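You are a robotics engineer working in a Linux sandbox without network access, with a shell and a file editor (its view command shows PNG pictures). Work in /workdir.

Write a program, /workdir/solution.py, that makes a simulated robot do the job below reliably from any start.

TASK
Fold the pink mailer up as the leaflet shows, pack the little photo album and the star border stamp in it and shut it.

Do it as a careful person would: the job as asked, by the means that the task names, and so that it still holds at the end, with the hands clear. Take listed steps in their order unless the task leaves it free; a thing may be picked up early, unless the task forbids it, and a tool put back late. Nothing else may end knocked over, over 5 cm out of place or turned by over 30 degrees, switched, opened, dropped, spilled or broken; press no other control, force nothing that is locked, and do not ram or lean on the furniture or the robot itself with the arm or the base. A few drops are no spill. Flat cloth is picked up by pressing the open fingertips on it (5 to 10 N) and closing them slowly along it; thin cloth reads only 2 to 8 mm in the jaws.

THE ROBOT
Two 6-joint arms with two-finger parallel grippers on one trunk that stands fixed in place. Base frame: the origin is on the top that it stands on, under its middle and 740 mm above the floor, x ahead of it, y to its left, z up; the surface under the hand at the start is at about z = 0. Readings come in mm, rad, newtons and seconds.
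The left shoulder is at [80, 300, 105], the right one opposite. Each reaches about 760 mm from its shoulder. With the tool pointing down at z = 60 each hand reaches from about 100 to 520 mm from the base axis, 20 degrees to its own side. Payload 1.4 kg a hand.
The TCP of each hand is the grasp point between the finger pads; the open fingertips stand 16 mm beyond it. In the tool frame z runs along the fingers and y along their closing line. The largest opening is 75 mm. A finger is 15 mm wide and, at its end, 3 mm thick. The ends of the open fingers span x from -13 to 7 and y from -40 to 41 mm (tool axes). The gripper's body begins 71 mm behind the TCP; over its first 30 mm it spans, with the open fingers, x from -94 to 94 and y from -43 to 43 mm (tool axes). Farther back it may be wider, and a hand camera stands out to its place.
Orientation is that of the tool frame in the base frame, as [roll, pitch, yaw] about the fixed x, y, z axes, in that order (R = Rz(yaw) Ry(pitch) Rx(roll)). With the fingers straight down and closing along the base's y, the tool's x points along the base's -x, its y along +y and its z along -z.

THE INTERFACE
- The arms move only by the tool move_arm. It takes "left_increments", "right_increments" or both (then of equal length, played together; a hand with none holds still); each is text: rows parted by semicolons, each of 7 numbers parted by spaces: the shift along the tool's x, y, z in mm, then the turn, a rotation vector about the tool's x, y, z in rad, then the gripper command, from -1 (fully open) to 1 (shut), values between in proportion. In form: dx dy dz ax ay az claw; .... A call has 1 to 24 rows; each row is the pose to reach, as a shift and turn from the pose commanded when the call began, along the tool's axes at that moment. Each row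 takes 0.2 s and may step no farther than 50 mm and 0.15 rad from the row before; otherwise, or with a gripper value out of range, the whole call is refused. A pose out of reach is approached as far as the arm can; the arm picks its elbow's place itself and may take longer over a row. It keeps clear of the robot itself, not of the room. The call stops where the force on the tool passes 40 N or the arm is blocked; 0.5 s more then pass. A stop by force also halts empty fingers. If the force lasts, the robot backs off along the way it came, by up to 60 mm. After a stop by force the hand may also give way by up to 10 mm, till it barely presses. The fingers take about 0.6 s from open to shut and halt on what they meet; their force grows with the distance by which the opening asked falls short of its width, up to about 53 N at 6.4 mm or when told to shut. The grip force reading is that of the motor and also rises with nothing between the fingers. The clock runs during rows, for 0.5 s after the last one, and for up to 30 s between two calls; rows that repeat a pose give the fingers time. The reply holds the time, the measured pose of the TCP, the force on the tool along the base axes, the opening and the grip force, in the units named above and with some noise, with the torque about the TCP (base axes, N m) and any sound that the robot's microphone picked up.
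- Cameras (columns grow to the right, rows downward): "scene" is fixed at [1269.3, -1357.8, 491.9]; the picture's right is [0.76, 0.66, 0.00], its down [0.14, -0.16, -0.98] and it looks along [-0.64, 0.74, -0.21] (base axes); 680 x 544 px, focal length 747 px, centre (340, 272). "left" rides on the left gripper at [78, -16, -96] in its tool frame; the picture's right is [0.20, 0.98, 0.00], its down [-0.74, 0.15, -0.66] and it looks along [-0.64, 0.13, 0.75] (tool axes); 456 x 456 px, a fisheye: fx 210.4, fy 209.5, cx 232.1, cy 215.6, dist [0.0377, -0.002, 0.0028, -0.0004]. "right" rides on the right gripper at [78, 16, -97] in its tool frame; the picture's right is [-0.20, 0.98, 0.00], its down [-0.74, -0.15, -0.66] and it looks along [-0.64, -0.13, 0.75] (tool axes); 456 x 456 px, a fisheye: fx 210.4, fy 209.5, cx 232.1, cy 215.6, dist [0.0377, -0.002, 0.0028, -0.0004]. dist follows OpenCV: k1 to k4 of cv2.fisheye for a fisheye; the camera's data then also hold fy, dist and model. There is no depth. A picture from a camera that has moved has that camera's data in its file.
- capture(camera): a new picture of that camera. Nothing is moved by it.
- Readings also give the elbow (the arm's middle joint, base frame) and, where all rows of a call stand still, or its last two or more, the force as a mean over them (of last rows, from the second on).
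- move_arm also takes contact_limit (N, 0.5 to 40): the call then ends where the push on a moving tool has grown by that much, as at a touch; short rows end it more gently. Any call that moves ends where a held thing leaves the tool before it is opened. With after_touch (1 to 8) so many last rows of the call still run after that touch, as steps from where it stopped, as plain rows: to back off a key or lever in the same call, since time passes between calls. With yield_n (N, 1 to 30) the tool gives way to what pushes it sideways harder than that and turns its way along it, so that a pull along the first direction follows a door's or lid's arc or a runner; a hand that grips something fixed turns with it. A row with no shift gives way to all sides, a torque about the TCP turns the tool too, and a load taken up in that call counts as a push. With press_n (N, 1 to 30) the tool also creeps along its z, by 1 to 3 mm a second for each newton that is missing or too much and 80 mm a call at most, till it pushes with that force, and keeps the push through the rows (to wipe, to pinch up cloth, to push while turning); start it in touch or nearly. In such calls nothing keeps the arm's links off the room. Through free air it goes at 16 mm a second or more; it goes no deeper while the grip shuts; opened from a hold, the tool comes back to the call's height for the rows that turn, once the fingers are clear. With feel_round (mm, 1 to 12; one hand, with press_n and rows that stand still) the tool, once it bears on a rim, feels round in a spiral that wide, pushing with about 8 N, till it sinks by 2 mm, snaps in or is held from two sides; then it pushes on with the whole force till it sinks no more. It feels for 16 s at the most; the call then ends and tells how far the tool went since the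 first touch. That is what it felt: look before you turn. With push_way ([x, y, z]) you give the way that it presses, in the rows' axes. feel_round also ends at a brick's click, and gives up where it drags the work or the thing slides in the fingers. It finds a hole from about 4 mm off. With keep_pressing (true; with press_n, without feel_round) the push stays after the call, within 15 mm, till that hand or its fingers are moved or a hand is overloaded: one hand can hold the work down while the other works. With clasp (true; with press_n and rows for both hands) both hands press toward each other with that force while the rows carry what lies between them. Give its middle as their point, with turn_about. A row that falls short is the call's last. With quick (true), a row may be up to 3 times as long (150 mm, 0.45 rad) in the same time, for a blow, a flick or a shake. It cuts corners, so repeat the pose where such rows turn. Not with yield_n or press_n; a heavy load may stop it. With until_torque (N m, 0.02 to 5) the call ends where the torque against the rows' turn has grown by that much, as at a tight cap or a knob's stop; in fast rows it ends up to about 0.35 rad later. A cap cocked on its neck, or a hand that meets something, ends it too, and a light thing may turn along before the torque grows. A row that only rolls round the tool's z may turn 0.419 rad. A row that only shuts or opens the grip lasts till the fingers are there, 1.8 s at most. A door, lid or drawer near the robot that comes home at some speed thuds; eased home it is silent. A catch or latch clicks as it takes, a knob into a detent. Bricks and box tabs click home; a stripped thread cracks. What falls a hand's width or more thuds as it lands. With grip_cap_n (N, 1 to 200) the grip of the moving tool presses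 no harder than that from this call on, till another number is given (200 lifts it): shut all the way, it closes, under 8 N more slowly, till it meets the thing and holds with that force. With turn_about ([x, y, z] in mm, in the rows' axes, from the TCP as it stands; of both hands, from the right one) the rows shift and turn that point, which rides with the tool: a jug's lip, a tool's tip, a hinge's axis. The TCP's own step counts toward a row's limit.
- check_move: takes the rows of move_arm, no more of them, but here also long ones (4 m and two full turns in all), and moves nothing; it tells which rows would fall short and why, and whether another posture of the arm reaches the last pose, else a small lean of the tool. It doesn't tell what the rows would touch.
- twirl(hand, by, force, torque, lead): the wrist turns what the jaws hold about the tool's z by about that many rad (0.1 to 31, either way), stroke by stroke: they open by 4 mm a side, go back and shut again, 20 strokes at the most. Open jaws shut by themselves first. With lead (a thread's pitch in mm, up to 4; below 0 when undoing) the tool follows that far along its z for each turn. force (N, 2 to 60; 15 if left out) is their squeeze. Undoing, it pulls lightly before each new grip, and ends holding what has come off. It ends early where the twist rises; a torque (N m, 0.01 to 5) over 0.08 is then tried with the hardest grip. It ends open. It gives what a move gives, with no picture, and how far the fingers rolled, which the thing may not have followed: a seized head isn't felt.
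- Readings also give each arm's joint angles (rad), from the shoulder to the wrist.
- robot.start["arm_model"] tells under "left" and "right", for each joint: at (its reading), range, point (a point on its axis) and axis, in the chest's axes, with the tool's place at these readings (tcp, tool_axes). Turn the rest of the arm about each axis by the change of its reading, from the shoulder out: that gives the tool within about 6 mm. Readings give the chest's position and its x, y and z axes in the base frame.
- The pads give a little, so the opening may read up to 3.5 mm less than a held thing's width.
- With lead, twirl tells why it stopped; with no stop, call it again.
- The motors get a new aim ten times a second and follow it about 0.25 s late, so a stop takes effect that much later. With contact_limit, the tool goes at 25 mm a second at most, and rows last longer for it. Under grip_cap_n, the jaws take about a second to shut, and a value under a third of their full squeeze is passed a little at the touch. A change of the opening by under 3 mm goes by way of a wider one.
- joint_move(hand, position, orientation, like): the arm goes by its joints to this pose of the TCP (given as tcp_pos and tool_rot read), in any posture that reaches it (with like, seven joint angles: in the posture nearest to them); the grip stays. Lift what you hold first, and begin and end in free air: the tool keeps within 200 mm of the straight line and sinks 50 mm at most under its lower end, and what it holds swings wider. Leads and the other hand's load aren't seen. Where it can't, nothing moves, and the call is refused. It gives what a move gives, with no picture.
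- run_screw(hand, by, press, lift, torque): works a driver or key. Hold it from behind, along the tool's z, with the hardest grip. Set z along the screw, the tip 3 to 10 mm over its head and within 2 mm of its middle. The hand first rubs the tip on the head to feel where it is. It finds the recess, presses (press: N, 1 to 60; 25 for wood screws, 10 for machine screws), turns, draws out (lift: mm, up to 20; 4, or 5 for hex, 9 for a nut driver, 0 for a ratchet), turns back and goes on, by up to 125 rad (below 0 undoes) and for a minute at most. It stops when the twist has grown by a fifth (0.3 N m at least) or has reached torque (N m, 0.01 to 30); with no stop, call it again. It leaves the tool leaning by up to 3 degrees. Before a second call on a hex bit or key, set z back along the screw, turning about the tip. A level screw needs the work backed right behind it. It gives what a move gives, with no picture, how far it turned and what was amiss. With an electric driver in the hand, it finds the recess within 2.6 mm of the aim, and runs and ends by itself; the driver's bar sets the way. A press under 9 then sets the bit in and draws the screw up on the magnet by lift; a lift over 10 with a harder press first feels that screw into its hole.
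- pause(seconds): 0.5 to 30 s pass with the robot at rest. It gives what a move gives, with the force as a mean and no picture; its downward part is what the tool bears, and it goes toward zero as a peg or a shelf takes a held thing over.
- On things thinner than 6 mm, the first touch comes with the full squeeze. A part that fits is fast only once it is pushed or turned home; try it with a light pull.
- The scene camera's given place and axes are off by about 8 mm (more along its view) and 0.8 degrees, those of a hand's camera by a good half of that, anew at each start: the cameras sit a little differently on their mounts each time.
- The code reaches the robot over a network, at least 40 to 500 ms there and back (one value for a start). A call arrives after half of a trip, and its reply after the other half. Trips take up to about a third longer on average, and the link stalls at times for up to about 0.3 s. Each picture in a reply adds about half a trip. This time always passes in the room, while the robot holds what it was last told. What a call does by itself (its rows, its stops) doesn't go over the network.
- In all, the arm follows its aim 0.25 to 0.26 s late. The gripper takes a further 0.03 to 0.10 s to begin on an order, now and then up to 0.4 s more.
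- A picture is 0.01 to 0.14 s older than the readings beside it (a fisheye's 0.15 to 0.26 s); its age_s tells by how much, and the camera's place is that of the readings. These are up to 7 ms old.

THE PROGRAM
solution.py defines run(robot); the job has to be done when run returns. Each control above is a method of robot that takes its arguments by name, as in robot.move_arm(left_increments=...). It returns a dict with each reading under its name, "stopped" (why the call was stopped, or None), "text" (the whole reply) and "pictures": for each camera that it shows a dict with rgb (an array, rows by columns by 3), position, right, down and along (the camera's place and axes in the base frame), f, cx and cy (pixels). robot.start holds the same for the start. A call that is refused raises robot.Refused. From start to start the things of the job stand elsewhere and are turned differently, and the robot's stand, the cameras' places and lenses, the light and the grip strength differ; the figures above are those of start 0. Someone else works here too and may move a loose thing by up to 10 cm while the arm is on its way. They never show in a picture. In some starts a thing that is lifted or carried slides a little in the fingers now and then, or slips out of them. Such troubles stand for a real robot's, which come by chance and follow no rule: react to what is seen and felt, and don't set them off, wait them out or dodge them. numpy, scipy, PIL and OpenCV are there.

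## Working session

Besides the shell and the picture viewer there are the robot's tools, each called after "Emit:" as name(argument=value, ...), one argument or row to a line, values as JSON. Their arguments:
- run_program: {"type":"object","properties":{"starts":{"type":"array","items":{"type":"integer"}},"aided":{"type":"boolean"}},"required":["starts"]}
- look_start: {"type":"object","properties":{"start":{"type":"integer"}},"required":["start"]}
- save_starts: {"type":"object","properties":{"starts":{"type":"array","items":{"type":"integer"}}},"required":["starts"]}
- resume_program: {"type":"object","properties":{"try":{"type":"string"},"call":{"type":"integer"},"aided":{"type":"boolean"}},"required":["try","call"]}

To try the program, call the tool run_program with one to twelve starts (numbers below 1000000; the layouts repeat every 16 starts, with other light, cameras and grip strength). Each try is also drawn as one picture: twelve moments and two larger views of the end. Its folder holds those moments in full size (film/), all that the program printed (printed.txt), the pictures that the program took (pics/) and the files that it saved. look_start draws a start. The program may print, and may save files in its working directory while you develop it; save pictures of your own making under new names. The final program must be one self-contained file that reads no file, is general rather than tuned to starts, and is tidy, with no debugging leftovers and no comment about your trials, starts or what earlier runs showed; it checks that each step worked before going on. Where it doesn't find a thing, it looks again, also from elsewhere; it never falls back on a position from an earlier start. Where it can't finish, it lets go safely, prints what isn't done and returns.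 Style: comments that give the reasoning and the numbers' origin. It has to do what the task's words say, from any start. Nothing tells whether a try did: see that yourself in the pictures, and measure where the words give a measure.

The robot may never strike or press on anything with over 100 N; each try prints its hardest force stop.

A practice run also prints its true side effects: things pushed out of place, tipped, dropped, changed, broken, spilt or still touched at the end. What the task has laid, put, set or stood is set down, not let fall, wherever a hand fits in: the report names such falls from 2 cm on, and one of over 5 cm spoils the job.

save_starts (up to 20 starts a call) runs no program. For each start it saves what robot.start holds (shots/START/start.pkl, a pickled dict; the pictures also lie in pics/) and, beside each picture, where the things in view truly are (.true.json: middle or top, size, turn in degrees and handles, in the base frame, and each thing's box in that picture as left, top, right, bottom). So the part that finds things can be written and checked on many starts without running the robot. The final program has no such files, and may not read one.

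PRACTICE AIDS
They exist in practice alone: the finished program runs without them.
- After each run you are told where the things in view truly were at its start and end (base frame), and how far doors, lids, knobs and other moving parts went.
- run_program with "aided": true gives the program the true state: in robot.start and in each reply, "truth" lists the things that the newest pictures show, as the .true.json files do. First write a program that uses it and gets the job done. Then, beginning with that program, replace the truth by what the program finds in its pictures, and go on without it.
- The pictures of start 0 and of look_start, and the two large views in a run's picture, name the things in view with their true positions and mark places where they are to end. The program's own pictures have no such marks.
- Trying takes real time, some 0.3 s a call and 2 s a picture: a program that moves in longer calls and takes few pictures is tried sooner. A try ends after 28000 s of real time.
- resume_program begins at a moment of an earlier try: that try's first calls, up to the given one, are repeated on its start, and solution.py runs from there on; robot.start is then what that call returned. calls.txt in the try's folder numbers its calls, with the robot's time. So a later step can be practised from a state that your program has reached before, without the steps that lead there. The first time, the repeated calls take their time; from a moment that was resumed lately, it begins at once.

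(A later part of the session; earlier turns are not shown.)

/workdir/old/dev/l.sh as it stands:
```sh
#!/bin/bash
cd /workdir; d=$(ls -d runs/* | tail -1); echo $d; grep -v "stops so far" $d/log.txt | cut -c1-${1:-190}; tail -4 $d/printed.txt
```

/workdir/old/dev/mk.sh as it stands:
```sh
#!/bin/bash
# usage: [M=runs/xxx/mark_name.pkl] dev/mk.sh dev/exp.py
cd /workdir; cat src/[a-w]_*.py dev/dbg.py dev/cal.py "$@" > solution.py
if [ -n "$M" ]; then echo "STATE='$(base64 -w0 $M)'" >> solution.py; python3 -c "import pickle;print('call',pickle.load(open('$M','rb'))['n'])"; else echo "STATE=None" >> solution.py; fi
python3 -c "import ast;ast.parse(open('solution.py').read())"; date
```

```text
truly, parts that move: pink mailer left inner wall turns from 90 (shut) to 0 (open) degrees: 0 at the start, 0 to 112 on the way, 93.8 at the end; pink mailer left wall top turns from 90 (shut) to 0 (open) degrees: 0 at the start, -0.1 to 99 on the way, 85.5 at the end; pink mailer left outer wall turns from 90 (shut) to 0 (open) degrees: -0 at the start, -1.5 to 90.4 on the way, 89.6 at the end; pink mailer left back ear turns from 90 (shut) to 0 (open) degrees: 0 at the start, -30 to 147.5 on the way, 89.5 at the end; pink mailer left front ear turns from 90 (shut) to 0 (open) degrees: -0 at the start, -0 to 150.8 on the way, 89.5 at the end; pink mailer right inner wall turns from 90 (shut) to 0 (open) degrees: 0 at the start, -0.1 to 109.5 on the way, 91.5 at the end; pink mailer left lid wing turns from 90 (shut) to 0 (open) degrees: 0 at the start, 0 to 1.5 on the way, 1.1 at the end; pink mailer right wall top turns from 90 (shut) to 0 (open) degrees: 0 at the start, -0.4 to 98.9 on the way, 87.8 at the end
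Trouble: the stamp isn't between the fingers.
Trouble: a move was stopped in row 2 (left hand): the arm was blocked (forearm on something outside).

start 39: the program ran to its end; ended at 924 s after 492 calls; force stops 0; side effects: none; picture: runs/063_start39/film.png
truly, at the start (base frame, mm): pink mailer middle [187.0, 49.0, 2.0], turned 111.0 degrees; little photo album middle [185.0, -390.0, 10.0], turned -99.0 degrees; pink mailer inside top [183.0, 47.0, 3.0], turned 111.0 degrees; star border stamp middle [189.0, 399.0, 11.0], turned -89.0 degrees; pink mailer right inner wall middle [118.0, 225.0, 2.0], turned to 0.0 degrees (shut 90.0, open 0.0); pink mailer left inner wall middle [256.0, -127.0, 2.0], turned to 0.0 degrees (shut 90.0, open 0.0); pink mailer right front ear middle [227.0, 183.0, 2.0], turned to -0.0 degrees (shut 90.0, open 0.0); pink mailer right wall top middle [130.0, 193.0, 2.0], turned to 0.0 degrees (shut 90.0, open 0.0); pink mailer left wall top middle [243.0, -95.0, 2.0], turned to 0.0 degrees (shut 90.0, open 0.0); pink mailer right outer wall middle [143.0, 161.0, 2.0], turned to -0.0 degrees (shut 90.0, open 0.0); pink mailer left outer wall middle [231.0, -63.0, 2.0], turned to -0.0 degrees (shut 90.0, open 0.0); pink mailer left back ear middle [146.0, -85.0, 2.0], turned to 0.0 degrees (shut 90.0, open 0.0); pink mailer left lid wing middle [61.0, -108.0, 2.0], turned to 0.0 degrees (shut 90.0, open 0.0); pink mailer right back ear middle [66.0, 120.0, 2.0], turned to 0.0 degrees (shut 90.0, open 0.0); pink mailer left front ear middle [308.0, -22.0, 2.0], turned to -0.0 degrees (shut 90.0, open 0.0); pink mailer front wall middle [268.0, 81.0, 2.0], turned to 0.0 degrees (shut 90.0, open 0.0)
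truly, at the end (base frame, mm): pink mailer middle [267.0, 5.0, 2.0], turned 74.0 degrees; little photo album middle [267.0, 9.0, 13.0], turned 74.0 degrees; star border stamp middle [265.0, 6.0, 34.0], turned 74.0 degrees; pink mailer right wall top middle [290.0, 87.0, 65.0], turned to 89.5 degrees (shut 90.0, open 0.0); pink mailer right outer wall middle [291.0, 90.0, 33.0], turned to 89.6 degrees (shut 90.0, open 0.0); pink mailer left wall top middle [244.0, -78.0, 64.0], turned to 93.1 degrees (shut 90.0, open 0.0); pink mailer right lid wing middle [286.0, 78.0, 39.0], turned to 93.6 degrees (shut 90.0, open 0.0); pink mailer left outer wall middle [243.0, -81.0, 33.0], turned to 89.6 degrees (shut 90.0, open 0.0); pink mailer left inner wall middle [245.0, -74.0, 33.0], turned to 86.3 degrees (shut 90.0, open 0.0); pink mailer left lid wing middle [245.0, -68.0, 39.0], turned to 92.8 degrees (shut 90.0, open 0.0); pink mailer lid middle [266.0, 5.0, 62.0], turned to 91.2 degrees (shut 90.0, open 0.0); pink mailer front wall middle [323.0, -11.0, 33.0], turned to 87.4 degrees (shut 90.0, open 0.0); pink mailer tuck flap middle [319.0, -10.0, 32.0], turned to 88.4 degrees (shut 90.0, open 0.0); pink mailer back wall middle [213.0, 20.0, 33.0], turned to 91.2 degrees (shut 90.0, open 0.0)
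truly, parts that move: pink mailer right inner wall turns from 90 (shut) to 0 (open) degrees: 0 at the start, 0 to 105.9 on the way, 89.9 at the end; pink mailer left inner wall turns from 90 (shut) to 0 (open) degrees: 0 at the start, 0 to 105.7 on the way, 86.3 at the end; pink mailer right front ear turns from 90 (shut) to 0 (open) degrees: -0 at the start, -0 to 151.5 on the way, 89.5 at the end; pink mailer right wall top turns from 90 (shut) to 0 (open) degrees: 0 at the start, -0.3 to 99 on the way, 89.5 at the end; pink mailer left wall top turns from 90 (shut) to 0 (open) degrees: 0 at the start, 0 to 99.3 on the way, 93.1 at the end; pink mailer right outer wall turns from 90 (shut) to 0 (open) degrees: -0 at the start, -0.1 to 90.4 on the way, 89.6 at the end; pink mailer left outer wall turns from 90 (shut) to 0 (open) degrees: -0 at the start, -1.4 to 90.4 on the way, 89.6 at the end; pink mailer left back ear turns from 90 (shut) to 0 (open) degrees: 0 at the start, -42.2 to 152.5 on the way, 89.5 at the end
Trouble: the stamp isn't between the fingers.
Trouble: the stamp isn't between the fingers.

start 40: the program ran to its end; ended at 1084 s after 531 calls; force stops 0; side effects: none; picture: runs/063_start40/film.png
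truly, at the start (base frame, mm): pink mailer middle [295.0, -117.0, 2.0], turned 69.0 degrees; little photo album middle [102.0, -598.0, 10.0], turned -101.0 degrees; pink mailer inside top [291.0, -115.0, 3.0], turned 69.0 degrees; star border stamp middle [251.0, 150.0, 11.0], turned -120.0 degrees; pink mailer left front ear middle [336.0, -251.0, 2.0], turned to -0.0 degrees (shut 90.0, open 0.0); pink mailer front wall middle [377.0, -149.0, 2.0], turned to 0.0 degrees (shut 90.0, open 0.0); pink mailer left outer wall middle [251.0, -228.0, 2.0], turned to -0.0 degrees (shut 90.0, open 0.0); pink mailer left wall top middle [238.0, -261.0, 2.0], turned to 0.0 degrees (shut 90.0, open 0.0); pink mailer left inner wall middle [226.0, -293.0, 2.0], turned to 0.0 degrees (shut 90.0, open 0.0); pink mailer right inner wall middle [364.0, 59.0, 2.0], turned to 0.0 degrees (shut 90.0, open 0.0); pink mailer left back ear middle [174.0, -187.0, 2.0], turned to 0.0 degrees (shut 90.0, open 0.0); pink mailer right front ear middle [416.0, -46.0, 2.0], turned to -0.0 degrees (shut 90.0, open 0.0); pink mailer right wall top middle [352.0, 27.0, 2.0], turned to 0.0 degrees (shut 90.0, open 0.0); pink mailer back wall middle [213.0, -85.0, 2.0], turned to -0.0 degrees (shut 90.0, open 0.0); pink mailer right outer wall middle [339.0, -5.0, 2.0], turned to -0.0 degrees (shut 90.0, open 0.0); pink mailer right back ear middle [255.0, 17.0, 2.0], turned to 0.0 degrees (shut 90.0, open 0.0)
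truly, at the end (base frame, mm): pink mailer middle [275.0, 3.0, 2.0], turned 74.0 degrees; little photo album middle [273.0, 2.0, 13.0], turned 73.0 degrees; star border stamp middle [274.0, 0.0, 34.0], turned -107.0 degrees; pink mailer right wall top middle [299.0, 84.0, 65.0], turned to 90.0 degrees (shut 90.0, open 0.0); pink mailer left wall top middle [251.0, -79.0, 65.0], turned to 89.5 degrees (shut 90.0, open 0.0); pink mailer right outer wall middle [300.0, 88.0, 33.0], turned to 89.6 degrees (shut 90.0, open 0.0); pink mailer right inner wall middle [298.0, 81.0, 34.0], turned to 89.4 degrees (shut 90.0, open 0.0); pink mailer right lid wing middle [295.0, 76.0, 39.0], turned to 92.2 degrees (shut 90.0, open 0.0); pink mailer left outer wall middle [250.0, -82.0, 33.0], turned to 89.6 degrees (shut 90.0, open 0.0); pink mailer left inner wall middle [252.0, -76.0, 34.0], turned to 89.8 degrees (shut 90.0, open 0.0); pink mailer left lid wing middle [253.0, -69.0, 39.0], turned to 95.3 degrees (shut 90.0, open 0.0); pink mailer front wall middle [331.0, -14.0, 33.0], turned to 87.2 degrees (shut 90.0, open 0.0); pink mailer tuck flap middle [327.0, -12.0, 32.0], turned to 88.4 degrees (shut 90.0, open 0.0); pink mailer lid middle [275.0, 3.0, 62.0], turned to 91.2 degrees (shut 90.0, open 0.0); pink mailer back wall middle [221.0, 18.0, 33.0], turned to 91.2 degrees (shut 90.0, open 0.0)
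truly, parts that move: pink mailer left front ear turns from 90 (shut) to 0 (open) degrees: -0 at the start, -0 to 148.7 on the way, 89.5 at the end; pink mailer front wall turns from 90 (shut) to 0 (open) degrees: 0 at the start, -3.7 to 105.9 on the way, 87.2 at the end; pink mailer left outer wall turns from 90 (shut) to 0 (open) degrees: -0 at the start, -0.9 to 90.4 on the way, 89.6 at the end; pink mailer left wall top turns from 90 (shut) to 0 (open) degrees: 0 at the start, -0.1 to 99.3 on the way, 89.5 at the end; pink mailer left inner wall turns from 90 (shut) to 0 (open) degrees: 0 at the start, -0.1 to 111 on the way, 89.8 at the end; pink mailer right inner wall turns from 90 (shut) to 0 (open) degrees: 0 at the start, 0 to 108.4 on the way, 89.4 at the end; pink mailer left back ear turns from 90 (shut) to 0 (open) degrees: 0 at the start, -29.2 to 148.6 on the way, 89.5 at the end; pink mailer right front ear turns from 90 (shut) to 0 (open) degrees: -0 at the start, -0 to 151.6 on the way, 89.5 at the end
Trouble: the stamp isn't between the fingers.
Trouble: the stamp isn't between the fingers.
Trouble: the stamp isn't between the fingers.

start 41: the program ran to its end; ended at 967 s after 460 calls; force stops 0; side effects: none; picture: runs/063_start41/film.png
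truly, at the start (base frame, mm): pink mailer middle [245.0, 202.0, 2.0], turned 128.0 degrees; little photo album middle [215.0, -214.0, 10.0], turned -5.0 degrees; pink mailer inside top [242.0, 199.0, 3.0], turned 128.0 degrees; star border stamp middle [284.0, 495.0, 11.0], turned -146.0 degrees; pink mailer right inner wall middle [129.0, 352.0, 2.0], turned to 0.0 degrees (shut 90.0, open 0.0); pink mailer right wall top middle [150.0, 325.0, 2.0], turned to 0.0 degrees (shut 90.0, open 0.0); pink mailer right front ear middle [246.0, 342.0, 2.0], turned to -0.0 degrees (shut 90.0, open 0.0); pink mailer right outer wall middle [172.0, 297.0, 2.0], turned to -0.0 degrees (shut 90.0, open 0.0); pink mailer right back ear middle [109.0, 236.0, 2.0], turned to 0.0 degrees (shut 90.0, open 0.0); pink mailer front wall middle [314.0, 255.0, 2.0], turned to 0.0 degrees (shut 90.0, open 0.0); pink mailer left inner wall middle [360.0, 52.0, 2.0], turned to 0.0 degrees (shut 90.0, open 0.0); pink mailer left wall top middle [339.0, 79.0, 2.0], turned to 0.0 degrees (shut 90.0, open 0.0); pink mailer right lid wing middle [45.0, 175.0, 2.0], turned to 0.0 degrees (shut 90.0, open 0.0); pink mailer left lid wing middle [167.0, 16.0, 2.0], turned to 0.0 degrees (shut 90.0, open 0.0); pink mailer left back ear middle [243.0, 62.0, 2.0], turned to 0.0 degrees (shut 90.0, open 0.0); pink mailer back wall middle [175.0, 148.0, 2.0], turned to -0.0 degrees (shut 90.0, open 0.0)
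truly, at the end (base frame, mm): pink mailer middle [266.0, -3.0, 2.0], turned 73.0 degrees; little photo album middle [265.0, -1.0, 13.0], turned 72.0 degrees; star border stamp middle [267.0, -3.0, 34.0], turned 73.0 degrees; pink mailer right wall top middle [291.0, 79.0, 65.0], turned to 90.5 degrees (shut 90.0, open 0.0); pink mailer left wall top middle [240.0, -84.0, 65.0], turned to 86.4 degrees (shut 90.0, open 0.0); pink mailer right outer wall middle [292.0, 82.0, 33.0], turned to 89.6 degrees (shut 90.0, open 0.0); pink mailer right lid wing middle [287.0, 70.0, 39.0], turned to 93.4 degrees (shut 90.0, open 0.0); pink mailer left outer wall middle [239.0, -87.0, 33.0], turned to 89.6 degrees (shut 90.0, open 0.0); pink mailer left inner wall middle [241.0, -80.0, 34.0], turned to 92.9 degrees (shut 90.0, open 0.0); pink mailer left lid wing middle [242.0, -74.0, 39.0], turned to 94.7 degrees (shut 90.0, open 0.0); pink mailer front wall middle [321.0, -20.0, 33.0], turned to 86.9 degrees (shut 90.0, open 0.0); pink mailer tuck flap middle [317.0, -19.0, 32.0], turned to 88.4 degrees (shut 90.0, open 0.0); pink mailer lid middle [265.0, -3.0, 62.0], turned to 91.2 degrees (shut 90.0, open 0.0); pink mailer back wall middle [212.0, 14.0, 33.0], turned to 91.2 degrees (shut 90.0, open 0.0)
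truly, parts that move: pink mailer right inner wall turns from 90 (shut) to 0 (open) degrees: 0 at the start, 0 to 111.2 on the way, 88.9 at the end; pink mailer right wall top turns from 90 (shut) to 0 (open) degrees: 0 at the start, -0.3 to 98.8 on the way, 90.5 at the end; pink mailer right front ear turns from 90 (shut) to 0 (open) degrees: -0 at the start, -0 to 152.6 on the way, 89.5 at the end; pink mailer right outer wall turns from 90 (shut) to 0 (open) degrees: -0 at the start, -0 to 90.4 on the way, 89.6 at the end; pink mailer right back ear turns from 90 (shut) to 0 (open) degrees: 0 at the start, -39.2 to 148.5 on the way, 89.5 at the end; pink mailer front wall turns from 90 (shut) to 0 (open) degrees: 0 at the start, -5.1 to 108 on the way, 86.9 at the end; pink mailer left inner wall turns from 90 (shut) to 0 (open) degrees: 0 at the start, 0 to 109.6 on the way, 92.9 at the end; pink mailer left wall top turns from 90 (shut) to 0 (open) degrees: 0 at the start, 0 to 99 on the way, 86.4 at the end

start 44: the program ran to its end; ended at 934 s after 501 calls; force stops 0; side effects: none; picture: runs/063_start44/film.png
truly, at the start (base frame, mm): pink mailer middle [187.0, 78.0, 2.0], turned 82.0 degrees; little photo album middle [278.0, -270.0, 10.0], turned 125.0 degrees; pink mailer inside top [183.0, 79.0, 3.0], turned 82.0 degrees; star border stamp middle [216.0, 357.0, 11.0], turned -156.0 degrees; pink mailer right front ear middle [288.0, 175.0, 2.0], turned to -0.0 degrees (shut 90.0, open 0.0); pink mailer right inner wall middle [213.0, 265.0, 2.0], turned to 0.0 degrees (shut 90.0, open 0.0); pink mailer right wall top middle [208.0, 232.0, 2.0], turned to 0.0 degrees (shut 90.0, open 0.0); pink mailer right outer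 wall middle [204.0, 197.0, 2.0], turned to -0.0 degrees (shut 90.0, open 0.0); pink mailer front wall middle [274.0, 66.0, 2.0], turned to 0.0 degrees (shut 90.0, open 0.0); pink mailer left front ear middle [258.0, -43.0, 2.0], turned to -0.0 degrees (shut 90.0, open 0.0); pink mailer right back ear middle [116.0, 199.0, 2.0], turned to 0.0 degrees (shut 90.0, open 0.0); pink mailer left inner wall middle [162.0, -109.0, 2.0], turned to 0.0 degrees (shut 90.0, open 0.0); pink mailer left wall top middle [166.0, -75.0, 2.0], turned to 0.0 degrees (shut 90.0, open 0.0); pink mailer left outer wall middle [171.0, -41.0, 2.0], turned to -0.0 degrees (shut 90.0, open 0.0); pink mailer back wall middle [100.0, 90.0, 2.0], turned to -0.0 degrees (shut 90.0, open 0.0); pink mailer right lid wing middle [28.0, 201.0, 2.0], turned to 0.0 degrees (shut 90.0, open 0.0)
truly, at the end (base frame, mm): pink mailer middle [265.0, 0.0, 2.0], turned 74.0 degrees; little photo album middle [263.0, 3.0, 13.0], turned -107.0 degrees; star border stamp middle [261.0, 2.0, 34.0], turned 75.0 degrees; pink mailer right wall top middle [289.0, 82.0, 65.0], turned to 89.7 degrees (shut 90.0, open 0.0); pink mailer left wall top middle [241.0, -81.0, 64.0], turned to 92.4 degrees (shut 90.0, open 0.0); pink mailer right outer wall middle [290.0, 85.0, 33.0], turned to 89.6 degrees (shut 90.0, open 0.0); pink mailer right inner wall middle [288.0, 78.0, 34.0], turned to 89.6 degrees (shut 90.0, open 0.0); pink mailer right lid wing middle [286.0, 73.0, 39.0], turned to 92.8 degrees (shut 90.0, open 0.0); pink mailer left outer wall middle [240.0, -85.0, 33.0], turned to 89.6 degrees (shut 90.0, open 0.0); pink mailer left inner wall middle [242.0, -78.0, 33.0], turned to 86.9 degrees (shut 90.0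, open 0.0); pink mailer left lid wing middle [243.0, -71.0, 39.0], turned to 95.3 degrees (shut 90.0, open 0.0); pink mailer lid middle [265.0, 0.0, 62.0], turned to 91.2 degrees (shut 90.0, open 0.0); pink mailer front wall middle [321.0, -16.0, 33.0], turned to 87.1 degrees (shut 90.0, open 0.0); pink mailer tuck flap middle [317.0, -15.0, 32.0], turned to 88.4 degrees (shut 90.0, open 0.0); pink mailer back wall middle [212.0, 16.0, 33.0], turned to 91.2 degrees (shut 90.0, open 0.0)
truly, parts that move: pink mailer right front ear turns from 90 (shut) to 0 (open) degrees: -0 at the start, -0 to 149.2 on the way, 89.5 at the end; pink mailer right inner wall turns from 90 (shut) to 0 (open) degrees: 0 at the start, -0.1 to 111.8 on the way, 89.6 at the end; pink mailer right wall top turns from 90 (shut) to 0 (open) degrees: 0 at the start, -0.5 to 99 on the way, 89.7 at the end; pink mailer right outer wall turns from 90 (shut) to 0 (open) degrees: -0 at the start, -0.1 to 90.4 on the way, 89.6 at the end; pink mailer front wall turns from 90 (shut) to 0 (open) degrees: 0 at the start, -5 to 108.1 on the way, 87.1 at the end; pink mailer left front ear turns from 90 (shut) to 0 (open) degrees: -0 at the start, -0 to 151.2 on the way, 89.5 at the end; pink mailer right back ear turns from 90 (shut) to 0 (open) degrees: 0 at the start, -35.3 to 150.1 on the way, 89.5 at the end; pink mailer left inner wall turns from 90 (shut) to 0 (open) degrees: 0 at the start, -0.1 to 109.3 on the way, 86.9 at the end
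Trouble: the stamp isn't between the fingers.

start 46: the program ran to its end; ended at 1085 s after 472 calls; force stops 0; side effects: none; picture: runs/063_start46/film.png
truly, at the start (base frame, mm): pink mailer middle [237.0, 231.0, 2.0], turned 73.0 degrees; little photo album middle [293.0, -120.0, 10.0], turned 34.0 degrees; pink mailer inside top [233.0, 232.0, 3.0], turned 73.0 degrees; star border stamp middle [158.0, 500.0, 11.0], turned 0.0 degrees; pink mailer right front ear middle [353.0, 310.0, 2.0], turned to -0.0 degrees (shut 90.0, open 0.0); pink mailer front wall middle [321.0, 204.0, 2.0], turned to 0.0 degrees (shut 90.0, open 0.0); pink mailer right outer wall middle [273.0, 345.0, 2.0], turned to -0.0 degrees (shut 90.0, open 0.0); pink mailer right wall top middle [283.0, 378.0, 2.0], turned to 0.0 degrees (shut 90.0, open 0.0); pink mailer right inner wall middle [294.0, 411.0, 2.0], turned to 0.0 degrees (shut 90.0, open 0.0); pink mailer right back ear middle [187.0, 361.0, 2.0], turned to 0.0 degrees (shut 90.0, open 0.0); pink mailer left front ear middle [287.0, 100.0, 2.0], turned to -0.0 degrees (shut 90.0, open 0.0); pink mailer back wall middle [153.0, 257.0, 2.0], turned to -0.0 degrees (shut 90.0, open 0.0); pink mailer left outer wall middle [201.0, 116.0, 2.0], turned to -0.0 degrees (shut 90.0, open 0.0); pink mailer left wall top middle [191.0, 83.0, 2.0], turned to 0.0 degrees (shut 90.0, open 0.0); pink mailer right lid wing middle [100.0, 379.0, 2.0], turned to 0.0 degrees (shut 90.0, open 0.0); pink mailer left back ear middle [121.0, 152.0, 2.0], turned to 0.0 degrees (shut 90.0, open 0.0)
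truly, at the end (base frame, mm): pink mailer middle [264.0, 2.0, 2.0], turned 74.0 degrees; little photo album middle [259.0, 4.0, 13.0], turned 74.0 degrees; star border stamp middle [259.0, -1.0, 34.0], turned -106.0 degrees; pink mailer right wall top middle [288.0, 84.0, 64.0], turned to 92.9 degrees (shut 90.0, open 0.0); pink mailer left wall top middle [240.0, -79.0, 65.0], turned to 89.5 degrees (shut 90.0, open 0.0); pink mailer right outer wall middle [289.0, 87.0, 33.0], turned to 89.6 degrees (shut 90.0, open 0.0); pink mailer left front ear middle [272.0, -89.0, 33.0], turned to 89.5 degrees (shut 90.0, open 0.0); pink mailer right lid wing middle [285.0, 75.0, 39.0], turned to 93.2 degrees (shut 90.0, open 0.0); pink mailer left outer wall middle [239.0, -83.0, 33.0], turned to 89.6 degrees (shut 90.0, open 0.0); pink mailer left inner wall middle [241.0, -76.0, 34.0], turned to 89.8 degrees (shut 90.0, open 0.0); pink mailer left lid wing middle [242.0, -68.0, 39.0], turned to 97.1 degrees (shut 90.0, open 0.0); pink mailer lid middle [264.0, 2.0, 62.0], turned to 91.2 degrees (shut 90.0, open 0.0); pink mailer front wall middle [320.0, -14.0, 33.0], turned to 86.4 degrees (shut 90.0, open 0.0); pink mailer tuck flap middle [316.0, -13.0, 32.0], turned to 88.4 degrees (shut 90.0, open 0.0); pink mailer back wall middle [211.0, 18.0, 33.0], turned to 91.2 degrees (shut 90.0, open 0.0)
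truly, parts that move: pink mailer right front ear turns from 90 (shut) to 0 (open) degrees: -0 at the start, -0 to 146.8 on the way, 89.5 at the end; pink mailer front wall turns from 90 (shut) to 0 (open) degrees: 0 at the start, -4.9 to 108 on the way, 86.4 at the end; pink mailer right outer wall turns from 90 (shut) to 0 (open) degrees: -0 at the start, -0 to 90.4 on the way, 89.6 at the end; pink mailer right wall top turns from 90 (shut) to 0 (open) degrees: 0 at the start, -0.3 to 99 on the way, 92.9 at the end; pink mailer right inner wall turns from 90 (shut) to 0 (open) degrees: 0 at the start, 0 to 112.5 on the way, 86.4 at the end; pink mailer right back ear turns from 90 (shut) to 0 (open) degrees: 0 at the start, -30.6 to 148.9 on the way, 89.5 at the end; pink mailer left front ear turns from 90 (shut) to 0 (open) degrees: -0 at the start, -0 to 150.5 on the way, 89.5 at the end; pink mailer back wall turns from 90 (shut) to 0 (open) degrees: -0 at the start, -0.1 to 148.8 on the way, 91.2 at the end

start 47: the program ran to its end; ended at 962 s after 510 calls; force stops 0; side effects: none; picture: runs/063_start47/film.png
truly, at the start (base frame, mm): pink mailer middle [238.0, 141.0, 2.0], turned 73.0 degrees; little photo album middle [134.0, -119.0, 10.0], turned 152.0 degrees; pink mailer inside top [234.0, 142.0, 3.0], turned 73.0 degrees; star border stamp middle [252.0, 544.0, 11.0], turned 62.0 degrees; pink mailer right front ear middle [353.0, 221.0, 2.0], turned to -0.0 degrees (shut 90.0, open 0.0); pink mailer right inner wall middle [293.0, 322.0, 2.0], turned to 0.0 degrees (shut 90.0, open 0.0); pink mailer right wall top middle [283.0, 289.0, 2.0], turned to 0.0 degrees (shut 90.0, open 0.0); pink mailer right outer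 wall middle [273.0, 256.0, 2.0], turned to -0.0 degrees (shut 90.0, open 0.0); pink mailer front wall middle [322.0, 115.0, 2.0], turned to 0.0 degrees (shut 90.0, open 0.0); pink mailer right back ear middle [187.0, 271.0, 2.0], turned to 0.0 degrees (shut 90.0, open 0.0); pink mailer back wall middle [154.0, 166.0, 2.0], turned to -0.0 degrees (shut 90.0, open 0.0); pink mailer right lid wing middle [100.0, 287.0, 2.0], turned to 0.0 degrees (shut 90.0, open 0.0); pink mailer left front ear middle [290.0, 10.0, 2.0], turned to -0.0 degrees (shut 90.0, open 0.0); pink mailer left outer wall middle [204.0, 26.0, 2.0], turned to -0.0 degrees (shut 90.0, open 0.0); pink mailer left inner wall middle [184.0, -41.0, 2.0], turned to 0.0 degrees (shut 90.0, open 0.0); pink mailer lid middle [71.0, 191.0, 2.0], turned to -0.0 degrees (shut 90.0, open 0.0)
truly, at the end (base frame, mm): pink mailer middle [276.0, -7.0, 2.0], turned 72.0 degrees; little photo album middle [274.0, -6.0, 13.0], turned 72.0 degrees; star border stamp middle [271.0, -8.0, 34.0], turned -108.0 degrees; pink mailer right wall top middle [301.0, 75.0, 65.0], turned to 89.5 degrees (shut 90.0, open 0.0); pink mailer left wall top middle [250.0, -88.0, 65.0], turned to 87.1 degrees (shut 90.0, open 0.0); pink mailer right outer wall middle [302.0, 78.0, 33.0], turned to 89.6 degrees (shut 90.0, open 0.0); pink mailer left front ear middle [281.0, -98.0, 33.0], turned to 89.5 degrees (shut 90.0, open 0.0); pink mailer right inner wall middle [300.0, 71.0, 34.0], turned to 89.8 degrees (shut 90.0, open 0.0); pink mailer right lid wing middle [298.0, 66.0, 39.0], turned to 93.2 degrees (shut 90.0, open 0.0); pink mailer left outer wall middle [249.0, -91.0, 33.0], turned to 89.6 degrees (shut 90.0, open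 0.0); pink mailer left inner wall middle [251.0, -84.0, 34.0], turned to 92.3 degrees (shut 90.0, open 0.0); pink mailer left lid wing middle [252.0, -78.0, 39.0], turned to 95.2 degrees (shut 90.0, open 0.0); pink mailer lid middle [275.0, -6.0, 62.0], turned to 91.2 degrees (shut 90.0, open 0.0); pink mailer front wall middle [331.0, -24.0, 33.0], turned to 87.7 degrees (shut 90.0, open 0.0); pink mailer tuck flap middle [327.0, -23.0, 32.0], turned to 88.4 degrees (shut 90.0, open 0.0); pink mailer back wall middle [222.0, 10.0, 33.0], turned to 91.2 degrees (shut 90.0, open 0.0)
truly, parts that move: pink mailer right front ear turns from 90 (shut) to 0 (open) degrees: -0 at the start, -0 to 150.4 on the way, 89.5 at the end; pink mailer right inner wall turns from 90 (shut) to 0 (open) degrees: 0 at the start, 0 to 112.4 on the way, 89.8 at the end; pink mailer right wall top turns from 90 (shut) to 0 (open) degrees: 0 at the start, -0.3 to 93 on the way, 89.5 at the end; pink mailer right outer wall turns from 90 (shut) to 0 (open) degrees: -0 at the start, -0.1 to 90.4 on the way, 89.6 at the end; pink mailer front wall turns from 90 (shut) to 0 (open) degrees: 0 at the start, -3.9 to 108 on the way, 87.7 at the end; pink mailer right back ear turns from 90 (shut) to 0 (open) degrees: 0 at the start, -31.2 to 148.6 on the way, 89.5 at the end; pink mailer back wall turns from 90 (shut) to 0 (open) degrees: -0 at the start, -0.2 to 149 on the way, 91.2 at the end; pink mailer right lid wing turns from 90 (shut) to 0 (open) degrees: 0 at the start, 0 to 157.1 on the way, 93.2 at the end
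Trouble: the album isn't between the fingers.

start 48: the program ran to its end; ended at 863 s after 450 calls; force stops 0; side effects: none; picture: runs/063_start48/film.png
truly, at the start (base frame, mm): pink mailer middle [248.0, -33.0, 2.0], turned 71.0 degrees; little photo album middle [157.0, -425.0, 10.0], turned -87.0 degrees; pink mailer inside top [244.0, -32.0, 3.0], turned 71.0 degrees; star border stamp middle [177.0, 250.0, 11.0], turned 84.0 degrees; pink mailer right inner wall middle [310.0, 146.0, 2.0], turned to 0.0 degrees (shut 90.0, open 0.0); pink mailer right wall top middle [298.0, 113.0, 2.0], turned to 0.0 degrees (shut 90.0, open 0.0); pink mailer right outer wall middle [287.0, 80.0, 2.0], turned to -0.0 degrees (shut 90.0, open 0.0); pink mailer right front ear middle [366.0, 42.0, 2.0], turned to -0.0 degrees (shut 90.0, open 0.0); pink mailer right back ear middle [202.0, 99.0, 2.0], turned to 0.0 degrees (shut 90.0, open 0.0); pink mailer right lid wing middle [115.0, 119.0, 2.0], turned to 0.0 degrees (shut 90.0, open 0.0); pink mailer left inner wall middle [186.0, -212.0, 2.0], turned to 0.0 degrees (shut 90.0, open 0.0); folded cream baby top middle [-149.0, -787.0, 34.0], turned 91.0 degrees; folded blue baby top middle [-154.0, -788.0, 14.0], turned 89.0 degrees; pink mailer front wall middle [331.0, -62.0, 2.0], turned to 0.0 degrees (shut 90.0, open 0.0); cream keepsake tray middle [-152.0, -790.0, 13.0], turned 90.0 degrees; pink mailer left wall top middle [197.0, -179.0, 2.0], turned to 0.0 degrees (shut 90.0, open 0.0)
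truly, at the end (base frame, mm): pink mailer middle [266.0, 4.0, 2.0], turned 74.0 degrees; little photo album middle [263.0, 7.0, 13.0], turned 73.0 degrees; star border stamp middle [262.0, -1.0, 34.0], turned 74.0 degrees; pink mailer right wall top middle [290.0, 86.0, 64.0], turned to 93.4 degrees (shut 90.0, open 0.0); pink mailer right outer wall middle [291.0, 89.0, 33.0], turned to 89.6 degrees (shut 90.0, open 0.0); pink mailer left wall top middle [242.0, -78.0, 65.0], turned to 86.6 degrees (shut 90.0, open 0.0); pink mailer right inner wall middle [289.0, 82.0, 33.0], turned to 85.9 degrees (shut 90.0, open 0.0); pink mailer right lid wing middle [286.0, 77.0, 39.0], turned to 93.7 degrees (shut 90.0, open 0.0); pink mailer left outer wall middle [241.0, -81.0, 33.0], turned to 89.6 degrees (shut 90.0, open 0.0); pink mailer left inner wall middle [243.0, -74.0, 34.0], turned to 92.8 degrees (shut 90.0, open 0.0); pink mailer left lid wing middle [244.0, -68.0, 39.0], turned to 95.1 degrees (shut 90.0, open 0.0); pink mailer lid middle [266.0, 4.0, 62.0], turned to 91.2 degrees (shut 90.0, open 0.0); pink mailer front wall middle [321.0, -12.0, 33.0], turned to 87.3 degrees (shut 90.0, open 0.0); pink mailer tuck flap middle [318.0, -11.0, 32.0], turned to 88.4 degrees (shut 90.0, open 0.0); pink mailer back wall middle [212.0, 20.0, 33.0], turned to 91.2 degrees (shut 90.0, open 0.0)
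truly, parts that move: pink mailer right inner wall turns from 90 (shut) to 0 (open) degrees: 0 at the start, 0 to 108.8 on the way, 85.9 at the end; pink mailer right wall top turns from 90 (shut) to 0 (open) degrees: 0 at the start, -0.4 to 99.2 on the way, 93.4 at the end; pink mailer right outer wall turns from 90 (shut) to 0 (open) degrees: -0 at the start, -0.1 to 90.4 on the way, 89.6 at the end; pink mailer right front ear turns from 90 (shut) to 0 (open) degrees: -0 at the start, -0 to 150.3 on the way, 89.5 at the end; pink mailer right back ear turns from 90 (shut) to 0 (open) degrees: 0 at the start, -31.2 to 149.3 on the way, 89.5 at the end; pink mailer right lid wing turns from 90 (shut) to 0 (open) degrees: 0 at the start, 0 to 157.9 on the way, 93.7 at the end; pink mailer left inner wall turns from 90 (shut) to 0 (open) degrees: 0 at the start, 0 to 109.5 on the way, 92.8 at the end; pink mailer front wall turns from 90 (shut) to 0 (open) degrees: 0 at the start, -5.9 to 108.2 on the way, 87.3 at the end
```

```bash
cd /workdir && wc -l src/*.py && cat src/i_things.py && cat src/w_run.py
```

```text
  138 src/a_core.py
  232 src/b_robot.py
  150 src/c_flat.py
   39 src/d_box.py
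   59 src/e_items.py
  171 src/f_fit.py
  112 src/g_job.py
   81 src/h_ready.py
  177 src/i_things.py
  158 src/j_walls.py
  161 src/k_sides.py
  138 src/l_lid.py
   66 src/w_run.py
 1682 total


# ---------------------------------------------------------------- handling the things to pack

# It takes a thing's own shape and colours to correlate this well; shadows and other things don't.
MATCH = 0.54
# The fingertips' height over a held thing's underside; it keeps the gripper clear of the mailer's walls.
GRIP_HEIGHT = 8


def find(job, item):
    """Look down beside the place where the blank lay, each hand on its own side."""
    for x, aside in ((220, 360), (300, 470), (300, 240), (150, 450)):
        for hand in job.hands[::-1] if item is ALBUM else job.hands:
            way = vec(x, aside + max(-130, hand.side * job.middle), 0) - ARM_FOOT
            outward = rz(np.degrees(np.arctan2(way[1], way[0])))
            # From here all shows up to the arm's foot; any nearer, the camera would meet the upper arm.
            hand.travel(*hand.at(ARM_FOOT + outward @ (220, 0, 150), outward @ DOWN, where=BASE))
            score, place = item.search(hand.picture())
            if score > MATCH:
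                job.places[item] = place
                return
    raise Failed("the %s isn't to be seen" % item.name)


def hand_for(job, item):
    if item not in job.places:
        find(job, item)
    return job.nearer_hand(job.places[item][1])


def grasp_pose(place, grasp, height, opening):
    """The pose at a thing; a grasp is a half turn or none, and a lean away from the camera's side."""
    frame = rz(place[2] + grasp[0])
    # The pads widen toward the heel, so their middle is 8 mm from that of the fingers' end.
    return vec(*place[:2], height) + frame @ (-8, 0, 0), frame @ across(0, grasp[1]), opening


def choose_grasp(hand, place):
    """Upright if it can be; close to the arm's foot the camera needs a lean to clear the shoulder."""
    def joints(grasp):
        return inverse(hand.side, *grasp_pose(place, grasp, 70, WIDE)[:2])

    for lean in (0, -12, 15, 30):
        for grasp in sorted(((0, lean), (180, lean)), key=lambda grasp: abs(joints(grasp)[5])):
            if ((JOINT_LOW + 0.1 < joints(grasp)) & (joints(grasp) < JOINT_HIGH - 0.1)).all() and hand.reaches(
                    *hand.arc(*grasp_pose(place, grasp, 70, WIDE)), grasp_pose(place, grasp, 0, WIDE)):
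                return grasp
    raise Failed("the hand can't get at it")


def pick_up(job, hand, item):
    """Pick a thing up from the table, and tell the grasp."""
    # Somebody may move it, so it has to show twice at the same place, with the hand right above it.
    for tries in range(6):
        grasp = choose_grasp(hand, job.places[item])
        hand.travel(*grasp_pose(job.places[item], grasp, 70, WIDE))
        score, place = item.search(hand.picture(), job.places[item], (190, 190))
        if score < MATCH:
            raise Failed("the %s isn't where it was" % item.name)
        half_turns = 180 * round((place[2] - job.places[item][2]) / 180)
        off, job.places[item] = place - job.places[item] - (0, 0, half_turns), place
        grasp = grasp[0] - half_turns, grasp[1]
        if tries and (abs(off) < 4).all():
            break
    hand.move(grasp_pose(place, grasp, 30, WIDE), step=25)
    hand.move(grasp_pose(place, grasp, 12, WIDE), step=9)
    height = hand.feel_down(30) + GRIP_HEIGHT
    hand.move(grasp_pose(place, grasp, height, WIDE), grasp_pose(place, grasp, height, 0), rest=3, grip_cap_n=30)
    check_held(hand, item)
    hand.move(grasp_pose(place, grasp, height + 15, 0), step=12)
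    return grasp


def check_held(hand, item):
    if abs(hand.gap() - item.size[1]) > 5:
        raise Failed("the %s isn't between the fingers" % item.name)


def let_go_of(hand, item):
    """Open by only 5 mm a side, which fits inside the mailer, and go straight up."""
    tip, axes = hand.aim()
    opening = item.size[1] + 10
    hand.move((tip, axes, opening), (tip, axes, opening), (tip + (0, 0, 70), axes, opening),
              step=24, rest=2, grip_cap_n=200)


def set_aside(job, hand, item, lean):
    """Set the held thing down clear of the blank, where that lies and where it will be folded."""
    place = vec(250, hand.side * (max(272, 250 + hand.side * job.where[1]) + item.size[1] / 2), 0)
    hand.move(*hand.arc(*grasp_pose(place, (0, lean), 24, 0)), step=25)
    check_held(hand, item)
    hand.move(grasp_pose(place, (0, lean), hand.feel_down(36), 0))
    let_go_of(hand, item)
    job.places[item] = place


def make_room(job, item):
    """Move a thing that lies in the way of the folding."""
    hand = hand_for(job, item)
    x, y, angle = job.places[item]
    half = abs(rz(angle)) @ item.size / 2
    # The fingers pass low to 245 mm from the middle, and farther ahead the gripper does to 335 mm.
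    if abs(y) - half[1] < (350 if x + half[0] > 312 else 265):
        set_aside(job, hand, item, pick_up(job, hand, item)[1])
    hand.wait()


def seen_inside(job, hand, item, floor):
    """Where a thing lies lengthwise in the mailer, in the mailer's frame, or None."""
    # A shadow looks like the album's dark spine, so only the way round that it was put in is tried.
    angles = job.where[2] + job.brought[item] + np.arange(-16, 17, 8)
    score, place = item.search(hand.picture(), job.where, (110, 110), floor, angles)
    x, y, _ = job.inside(place)
    return vec(x, hand.side * y) if score > MATCH and abs(x) < 30 and abs(y) < 35 else None


def leave_mailer(hand):
    hand.move(hand.at((15, 60, 130), along(10), WIDE))
    hand.wait()


def lay_in(job, hand, item, floor):
    """Pick a thing up, carry it over the side wall and set it down in the mailer."""
    hand.other.wait()
    half_turn, lean = pick_up(job, hand, item)
    # A leaning hand doesn't fit between the walls, so the thing is taken anew where the hand can be upright.
    if lean:
        set_aside(job, hand, item, lean)
        half_turn, lean = pick_up(job, hand, item)
    # It is carried low, as it may slip, and rises only to pass 14 mm above the wall.
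    axes = along(-lean)
    hand.move(*hand.arc(*hand.at((15, 205, 24), axes)), step=25)
    job.look(hand.other, {}, outlooks=(WAITING, *OUTLOOKS))
    hand.other.wait()
    check_held(hand, item)
    job.brought[item] = half_turn - 90 * hand.side
    hand.move(*[hand.at(point, axes) for point in ((5, 185, 88), (-2, 30, 88), (-2, 8, 88))], step=25, rest=2)
    hand.move(hand.at((-2, 8, floor + GRIP_HEIGHT + 6), axes), step=15)
    check_held(hand, item)
    hand.move(hand.at((-2, 8, hand.feel_down(20)), axes))
    let_go_of(hand, item)


def centre(hand, item, floor, place):
    """Grip a thing that lies in the mailer, and slide it to the middle."""
    opening, z = item.size[1] + 12, floor + GRIP_HEIGHT + 4
    hand.move(*[hand.at((*place + (0, 8), height), along(), opening) for height in (90, 90, z)], step=15)
    hand.move(hand.at((*place + (0, 8), z), along()), rest=3, grip_cap_n=30)
    check_held(hand, item)
    hand.move(hand.at((-2, 8, z + 1), along()), step=5, rest=2)
    let_go_of(hand, item)


def pack(job, item, floor):
    """Lay a thing into the middle of the mailer, along its length, on what reaches up to this height."""
    hand = job.right if item is ALBUM else job.left
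    hand.other.wait()
    job.look(hand, {})
    if item in job.brought:
        hand.travel(*hand.at((0, 8, 100), along(), WIDE))
        if seen_inside(job, hand, item, floor) is None:
            del job.brought[item]
            leave_mailer(hand)
    if item not in job.brought:
        hand.wait()
        hand = hand_for(job, item)
        lay_in(job, hand, item, floor)
    for _ in range(3):
        place = seen_inside(job, hand, item, floor)
        if place is None:
            break
        # The flap and the wings will come down 44 and 68 mm from the middle, at the nearest.
        if (abs(place) + item.size[1::-1] / 2 < (44, 68)).all():
            return leave_mailer(hand)
        centre(hand, item, floor, place)
    raise Failed("the %s doesn't lie in the middle of the mailer" % item.name)


# ---------------------------------------------------------------- the job

def plan(job):
    """The steps in the leaflet's order."""
    return [("find the mailer", survey),
            ("clear the album out of the way", make_room, ALBUM),
            ("clear the stamp out of the way", make_room, STAMP),
            ("lay the blank ready", settle),
            ("fold the front wall up", lift_front),
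            ("fold the back wall up", start_back),
            ("crease the back wall", crease_back),
            ("fold the right ears in", fold_ears, job.right),
            ("fold and lock the right wall", fold_side, job.right),
            ("fold the left ears in", fold_ears, job.left),
            ("fold and lock the left wall", fold_side, job.left),
            ("pack the album", pack, ALBUM, CARD),
            ("pack the stamp", pack, STAMP, CARD + ALBUM.size[2]),
            ("fold the right wing", fold_wing, job.right),
            ("fold the left wing", fold_wing, job.left),
            ("shut the lid", shut_lid)]


def clear_hands(job):
    """Set down or let go of whatever the hands hold, and take them away from the mailer."""
    for hand in job.hands:
        hand.hold = None
        held = [item for item in (ALBUM, STAMP) if not hand.opening and abs(hand.gap() - item.size[1]) < 5]
        tip, axes = hand.pose()
        if held:
            hand.move((vec(*tip[:2], 95), axes, 0))
            hand.move(hand.at((0, 250, 95), along(), where=HOME))
            set_aside(job, hand, held[0], 0)
        elif job.where is not None and (tip[2] < 90 or hand.local()[0][1] < 170):
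            # The way back may end at the robot's own body; the hand is then clear enough to go on.
            with suppress(Failed):
                hand.withdraw(max(40, hand.opening))
    for hand in job.hands:
        hand.wait()


def attempt(job, step, *arguments):
    """Each step begins with a look at how things stand, so a step that went wrong can be begun again."""
    for tries_left in (4, 3, 2, 1, 0):
        try:
            return step(job, *arguments)
        except Failed as failure:
            print("Trouble: %s." % failure)
            job.places.clear()
            clear_hands(job)
            if not tries_left or isinstance(failure, Blocked):
                raise


def run(robot):
    job = Job(robot)
    steps = plan(job)
    while steps:
        try:
            attempt(job, *steps[0][1:])
        except Failed as failure:
            print("Stopped, as %s. Not done: %s." % (failure, "; ".join(step[0] for step in steps)))
            return
        steps.pop(0)
    print("The mailer is folded, packed and shut.")
```

```bash
cd /workdir && cat dev/l.sh dev/mk.sh && N=063 S=t38 dev/l.sh 11 | head -120; grep -h ajar runs/063*/log.txt
```

```text
#!/bin/bash
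# usage: dev/l.sh [first step] [grep pattern] [width]
cd /workdir; n=${N:-$(ls runs | tail -1 | cut -c1-3)}; for d in runs/${n}_*${S}; do echo "#### $d"; awk -v k=${1:-0} '/^== /{on=$2>=k} on||/FAIL/' $d/log.txt | grep -E "${2:-.}" | sed 's/  */ /g; s/\[ /[/g; s/; the commanded pose.*//; s/\. / /g; s/\.\]/]/g' | cut -c1-${3:-170}; grep -v "^$" $d/printed.txt | tail -4 | cut -c1-200; done
#!/bin/bash
# usage: [M=RUNNO_startN:k] [LAST=k] [RETRY=1] dev/mk.sh [extra files]
cd /workdir; cat src/[a-w]_*.py dev/dbg.py "$@" > solution.py
if [ -n "$M" ]; then F=$(ls runs/${M%:*}*/mark_${M#*:}.pkl | head -1); echo "STATE='$(base64 -w0 $F)'" >> solution.py; python3 -c "import pickle;print('$F call',pickle.load(open('$F','rb'))['n'])"; else echo "STATE=None" >> solution.py; fi
echo "LAST=${LAST:-99};RETRY=${RETRY:-0}" >> solution.py
python3 -c "import ast;ast.parse(open('solution.py').read())"; date
#### runs/063_start38
== 11 pack album call 361 t=730
[364] fit r [278.2 -0.4 -0.7] s 0.76 B=87 F=89
[368] album 0.77 [326 -546 336] true None
[371] album 0.78 [327 -545 336] true None
 [378] felt 0.9 r [48.1 541.2 0 ] err [-0.1 0.5 3 ] F [2 0.5 7.4] gap 74.9
[383] fit l [276 0.7 -1 ] s 0.80 B=87 F=89
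 [390] felt 11.2 r [-3 7.1 10 ] err [-1 -1 5] F [1.1 -1.3 10.1] gap 51.5
[393] album 0.77 [272 3.7 90 ] true None
== 12 pack stamp call 395 t=779
[397] fit l [275.3 3.4 0.9] s 0.75 B=87 F=89
[401] stamp 0.80 [249 293 0] true None
[404] stamp 0.80 [249 293 0] true None
 [411] felt 2.1 l [-30.5 289.7 0.3] err [-0.7 -0.5 3.3] F [3.9 -2.1 15.5] gap 74.9
[416] fit l [275.3 3.3 0.9] s 0.75 B=87 F=89
[419] stamp 0.80 [258 387 185] true None
 [421] the left forearm leant on something, up to 24 N
[422] stamp 0.81 [251 391 185] true None
 [424] the left forearm leant on something, up to 39 N
 [424] hardest press of base, trunk or arm so far: 37 N
[425] stamp 0.81 [250 392 185] true None
 [426] the left forearm leant on something, up to 37 N
 [426] hardest press of base, trunk or arm so far: 37 N
 [426] stopped in row 2 (left hand): the arm was blocked (forearm on something outside)
 [427] the left forearm leant on something, up to 17 N
 [427] hardest press of base, trunk or arm so far: 37 N
 [427] stopped in row 5 (left hand): the arm was blocked
 [428] hardest press of base, trunk or arm so far: 37 N
 [429] hardest press of base, trunk or arm so far: 37 N
 [430] hardest press of base, trunk or arm so far: 37 N
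 [431] hardest press of base, trunk or arm so far: 37 N
FAIL Blocked('a move was stopped in row 2 (left hand): the arm was blocked (forearm on something outside)') [('attempt', 1663), ('pack', 1150), ('lay_in', 1108)]
[434] end None 
Trouble: the stamp isn't between the fingers.
Trouble: a move was stopped in row 2 (left hand): the arm was blocked (forearm on something outside).
ajar -0.5
ajar 0.5
ajar -1.5
ajar -0.5
ajar -0.5
ajar -1.5
ajar -0.5
ajar -0.5
ajar -0.5
```

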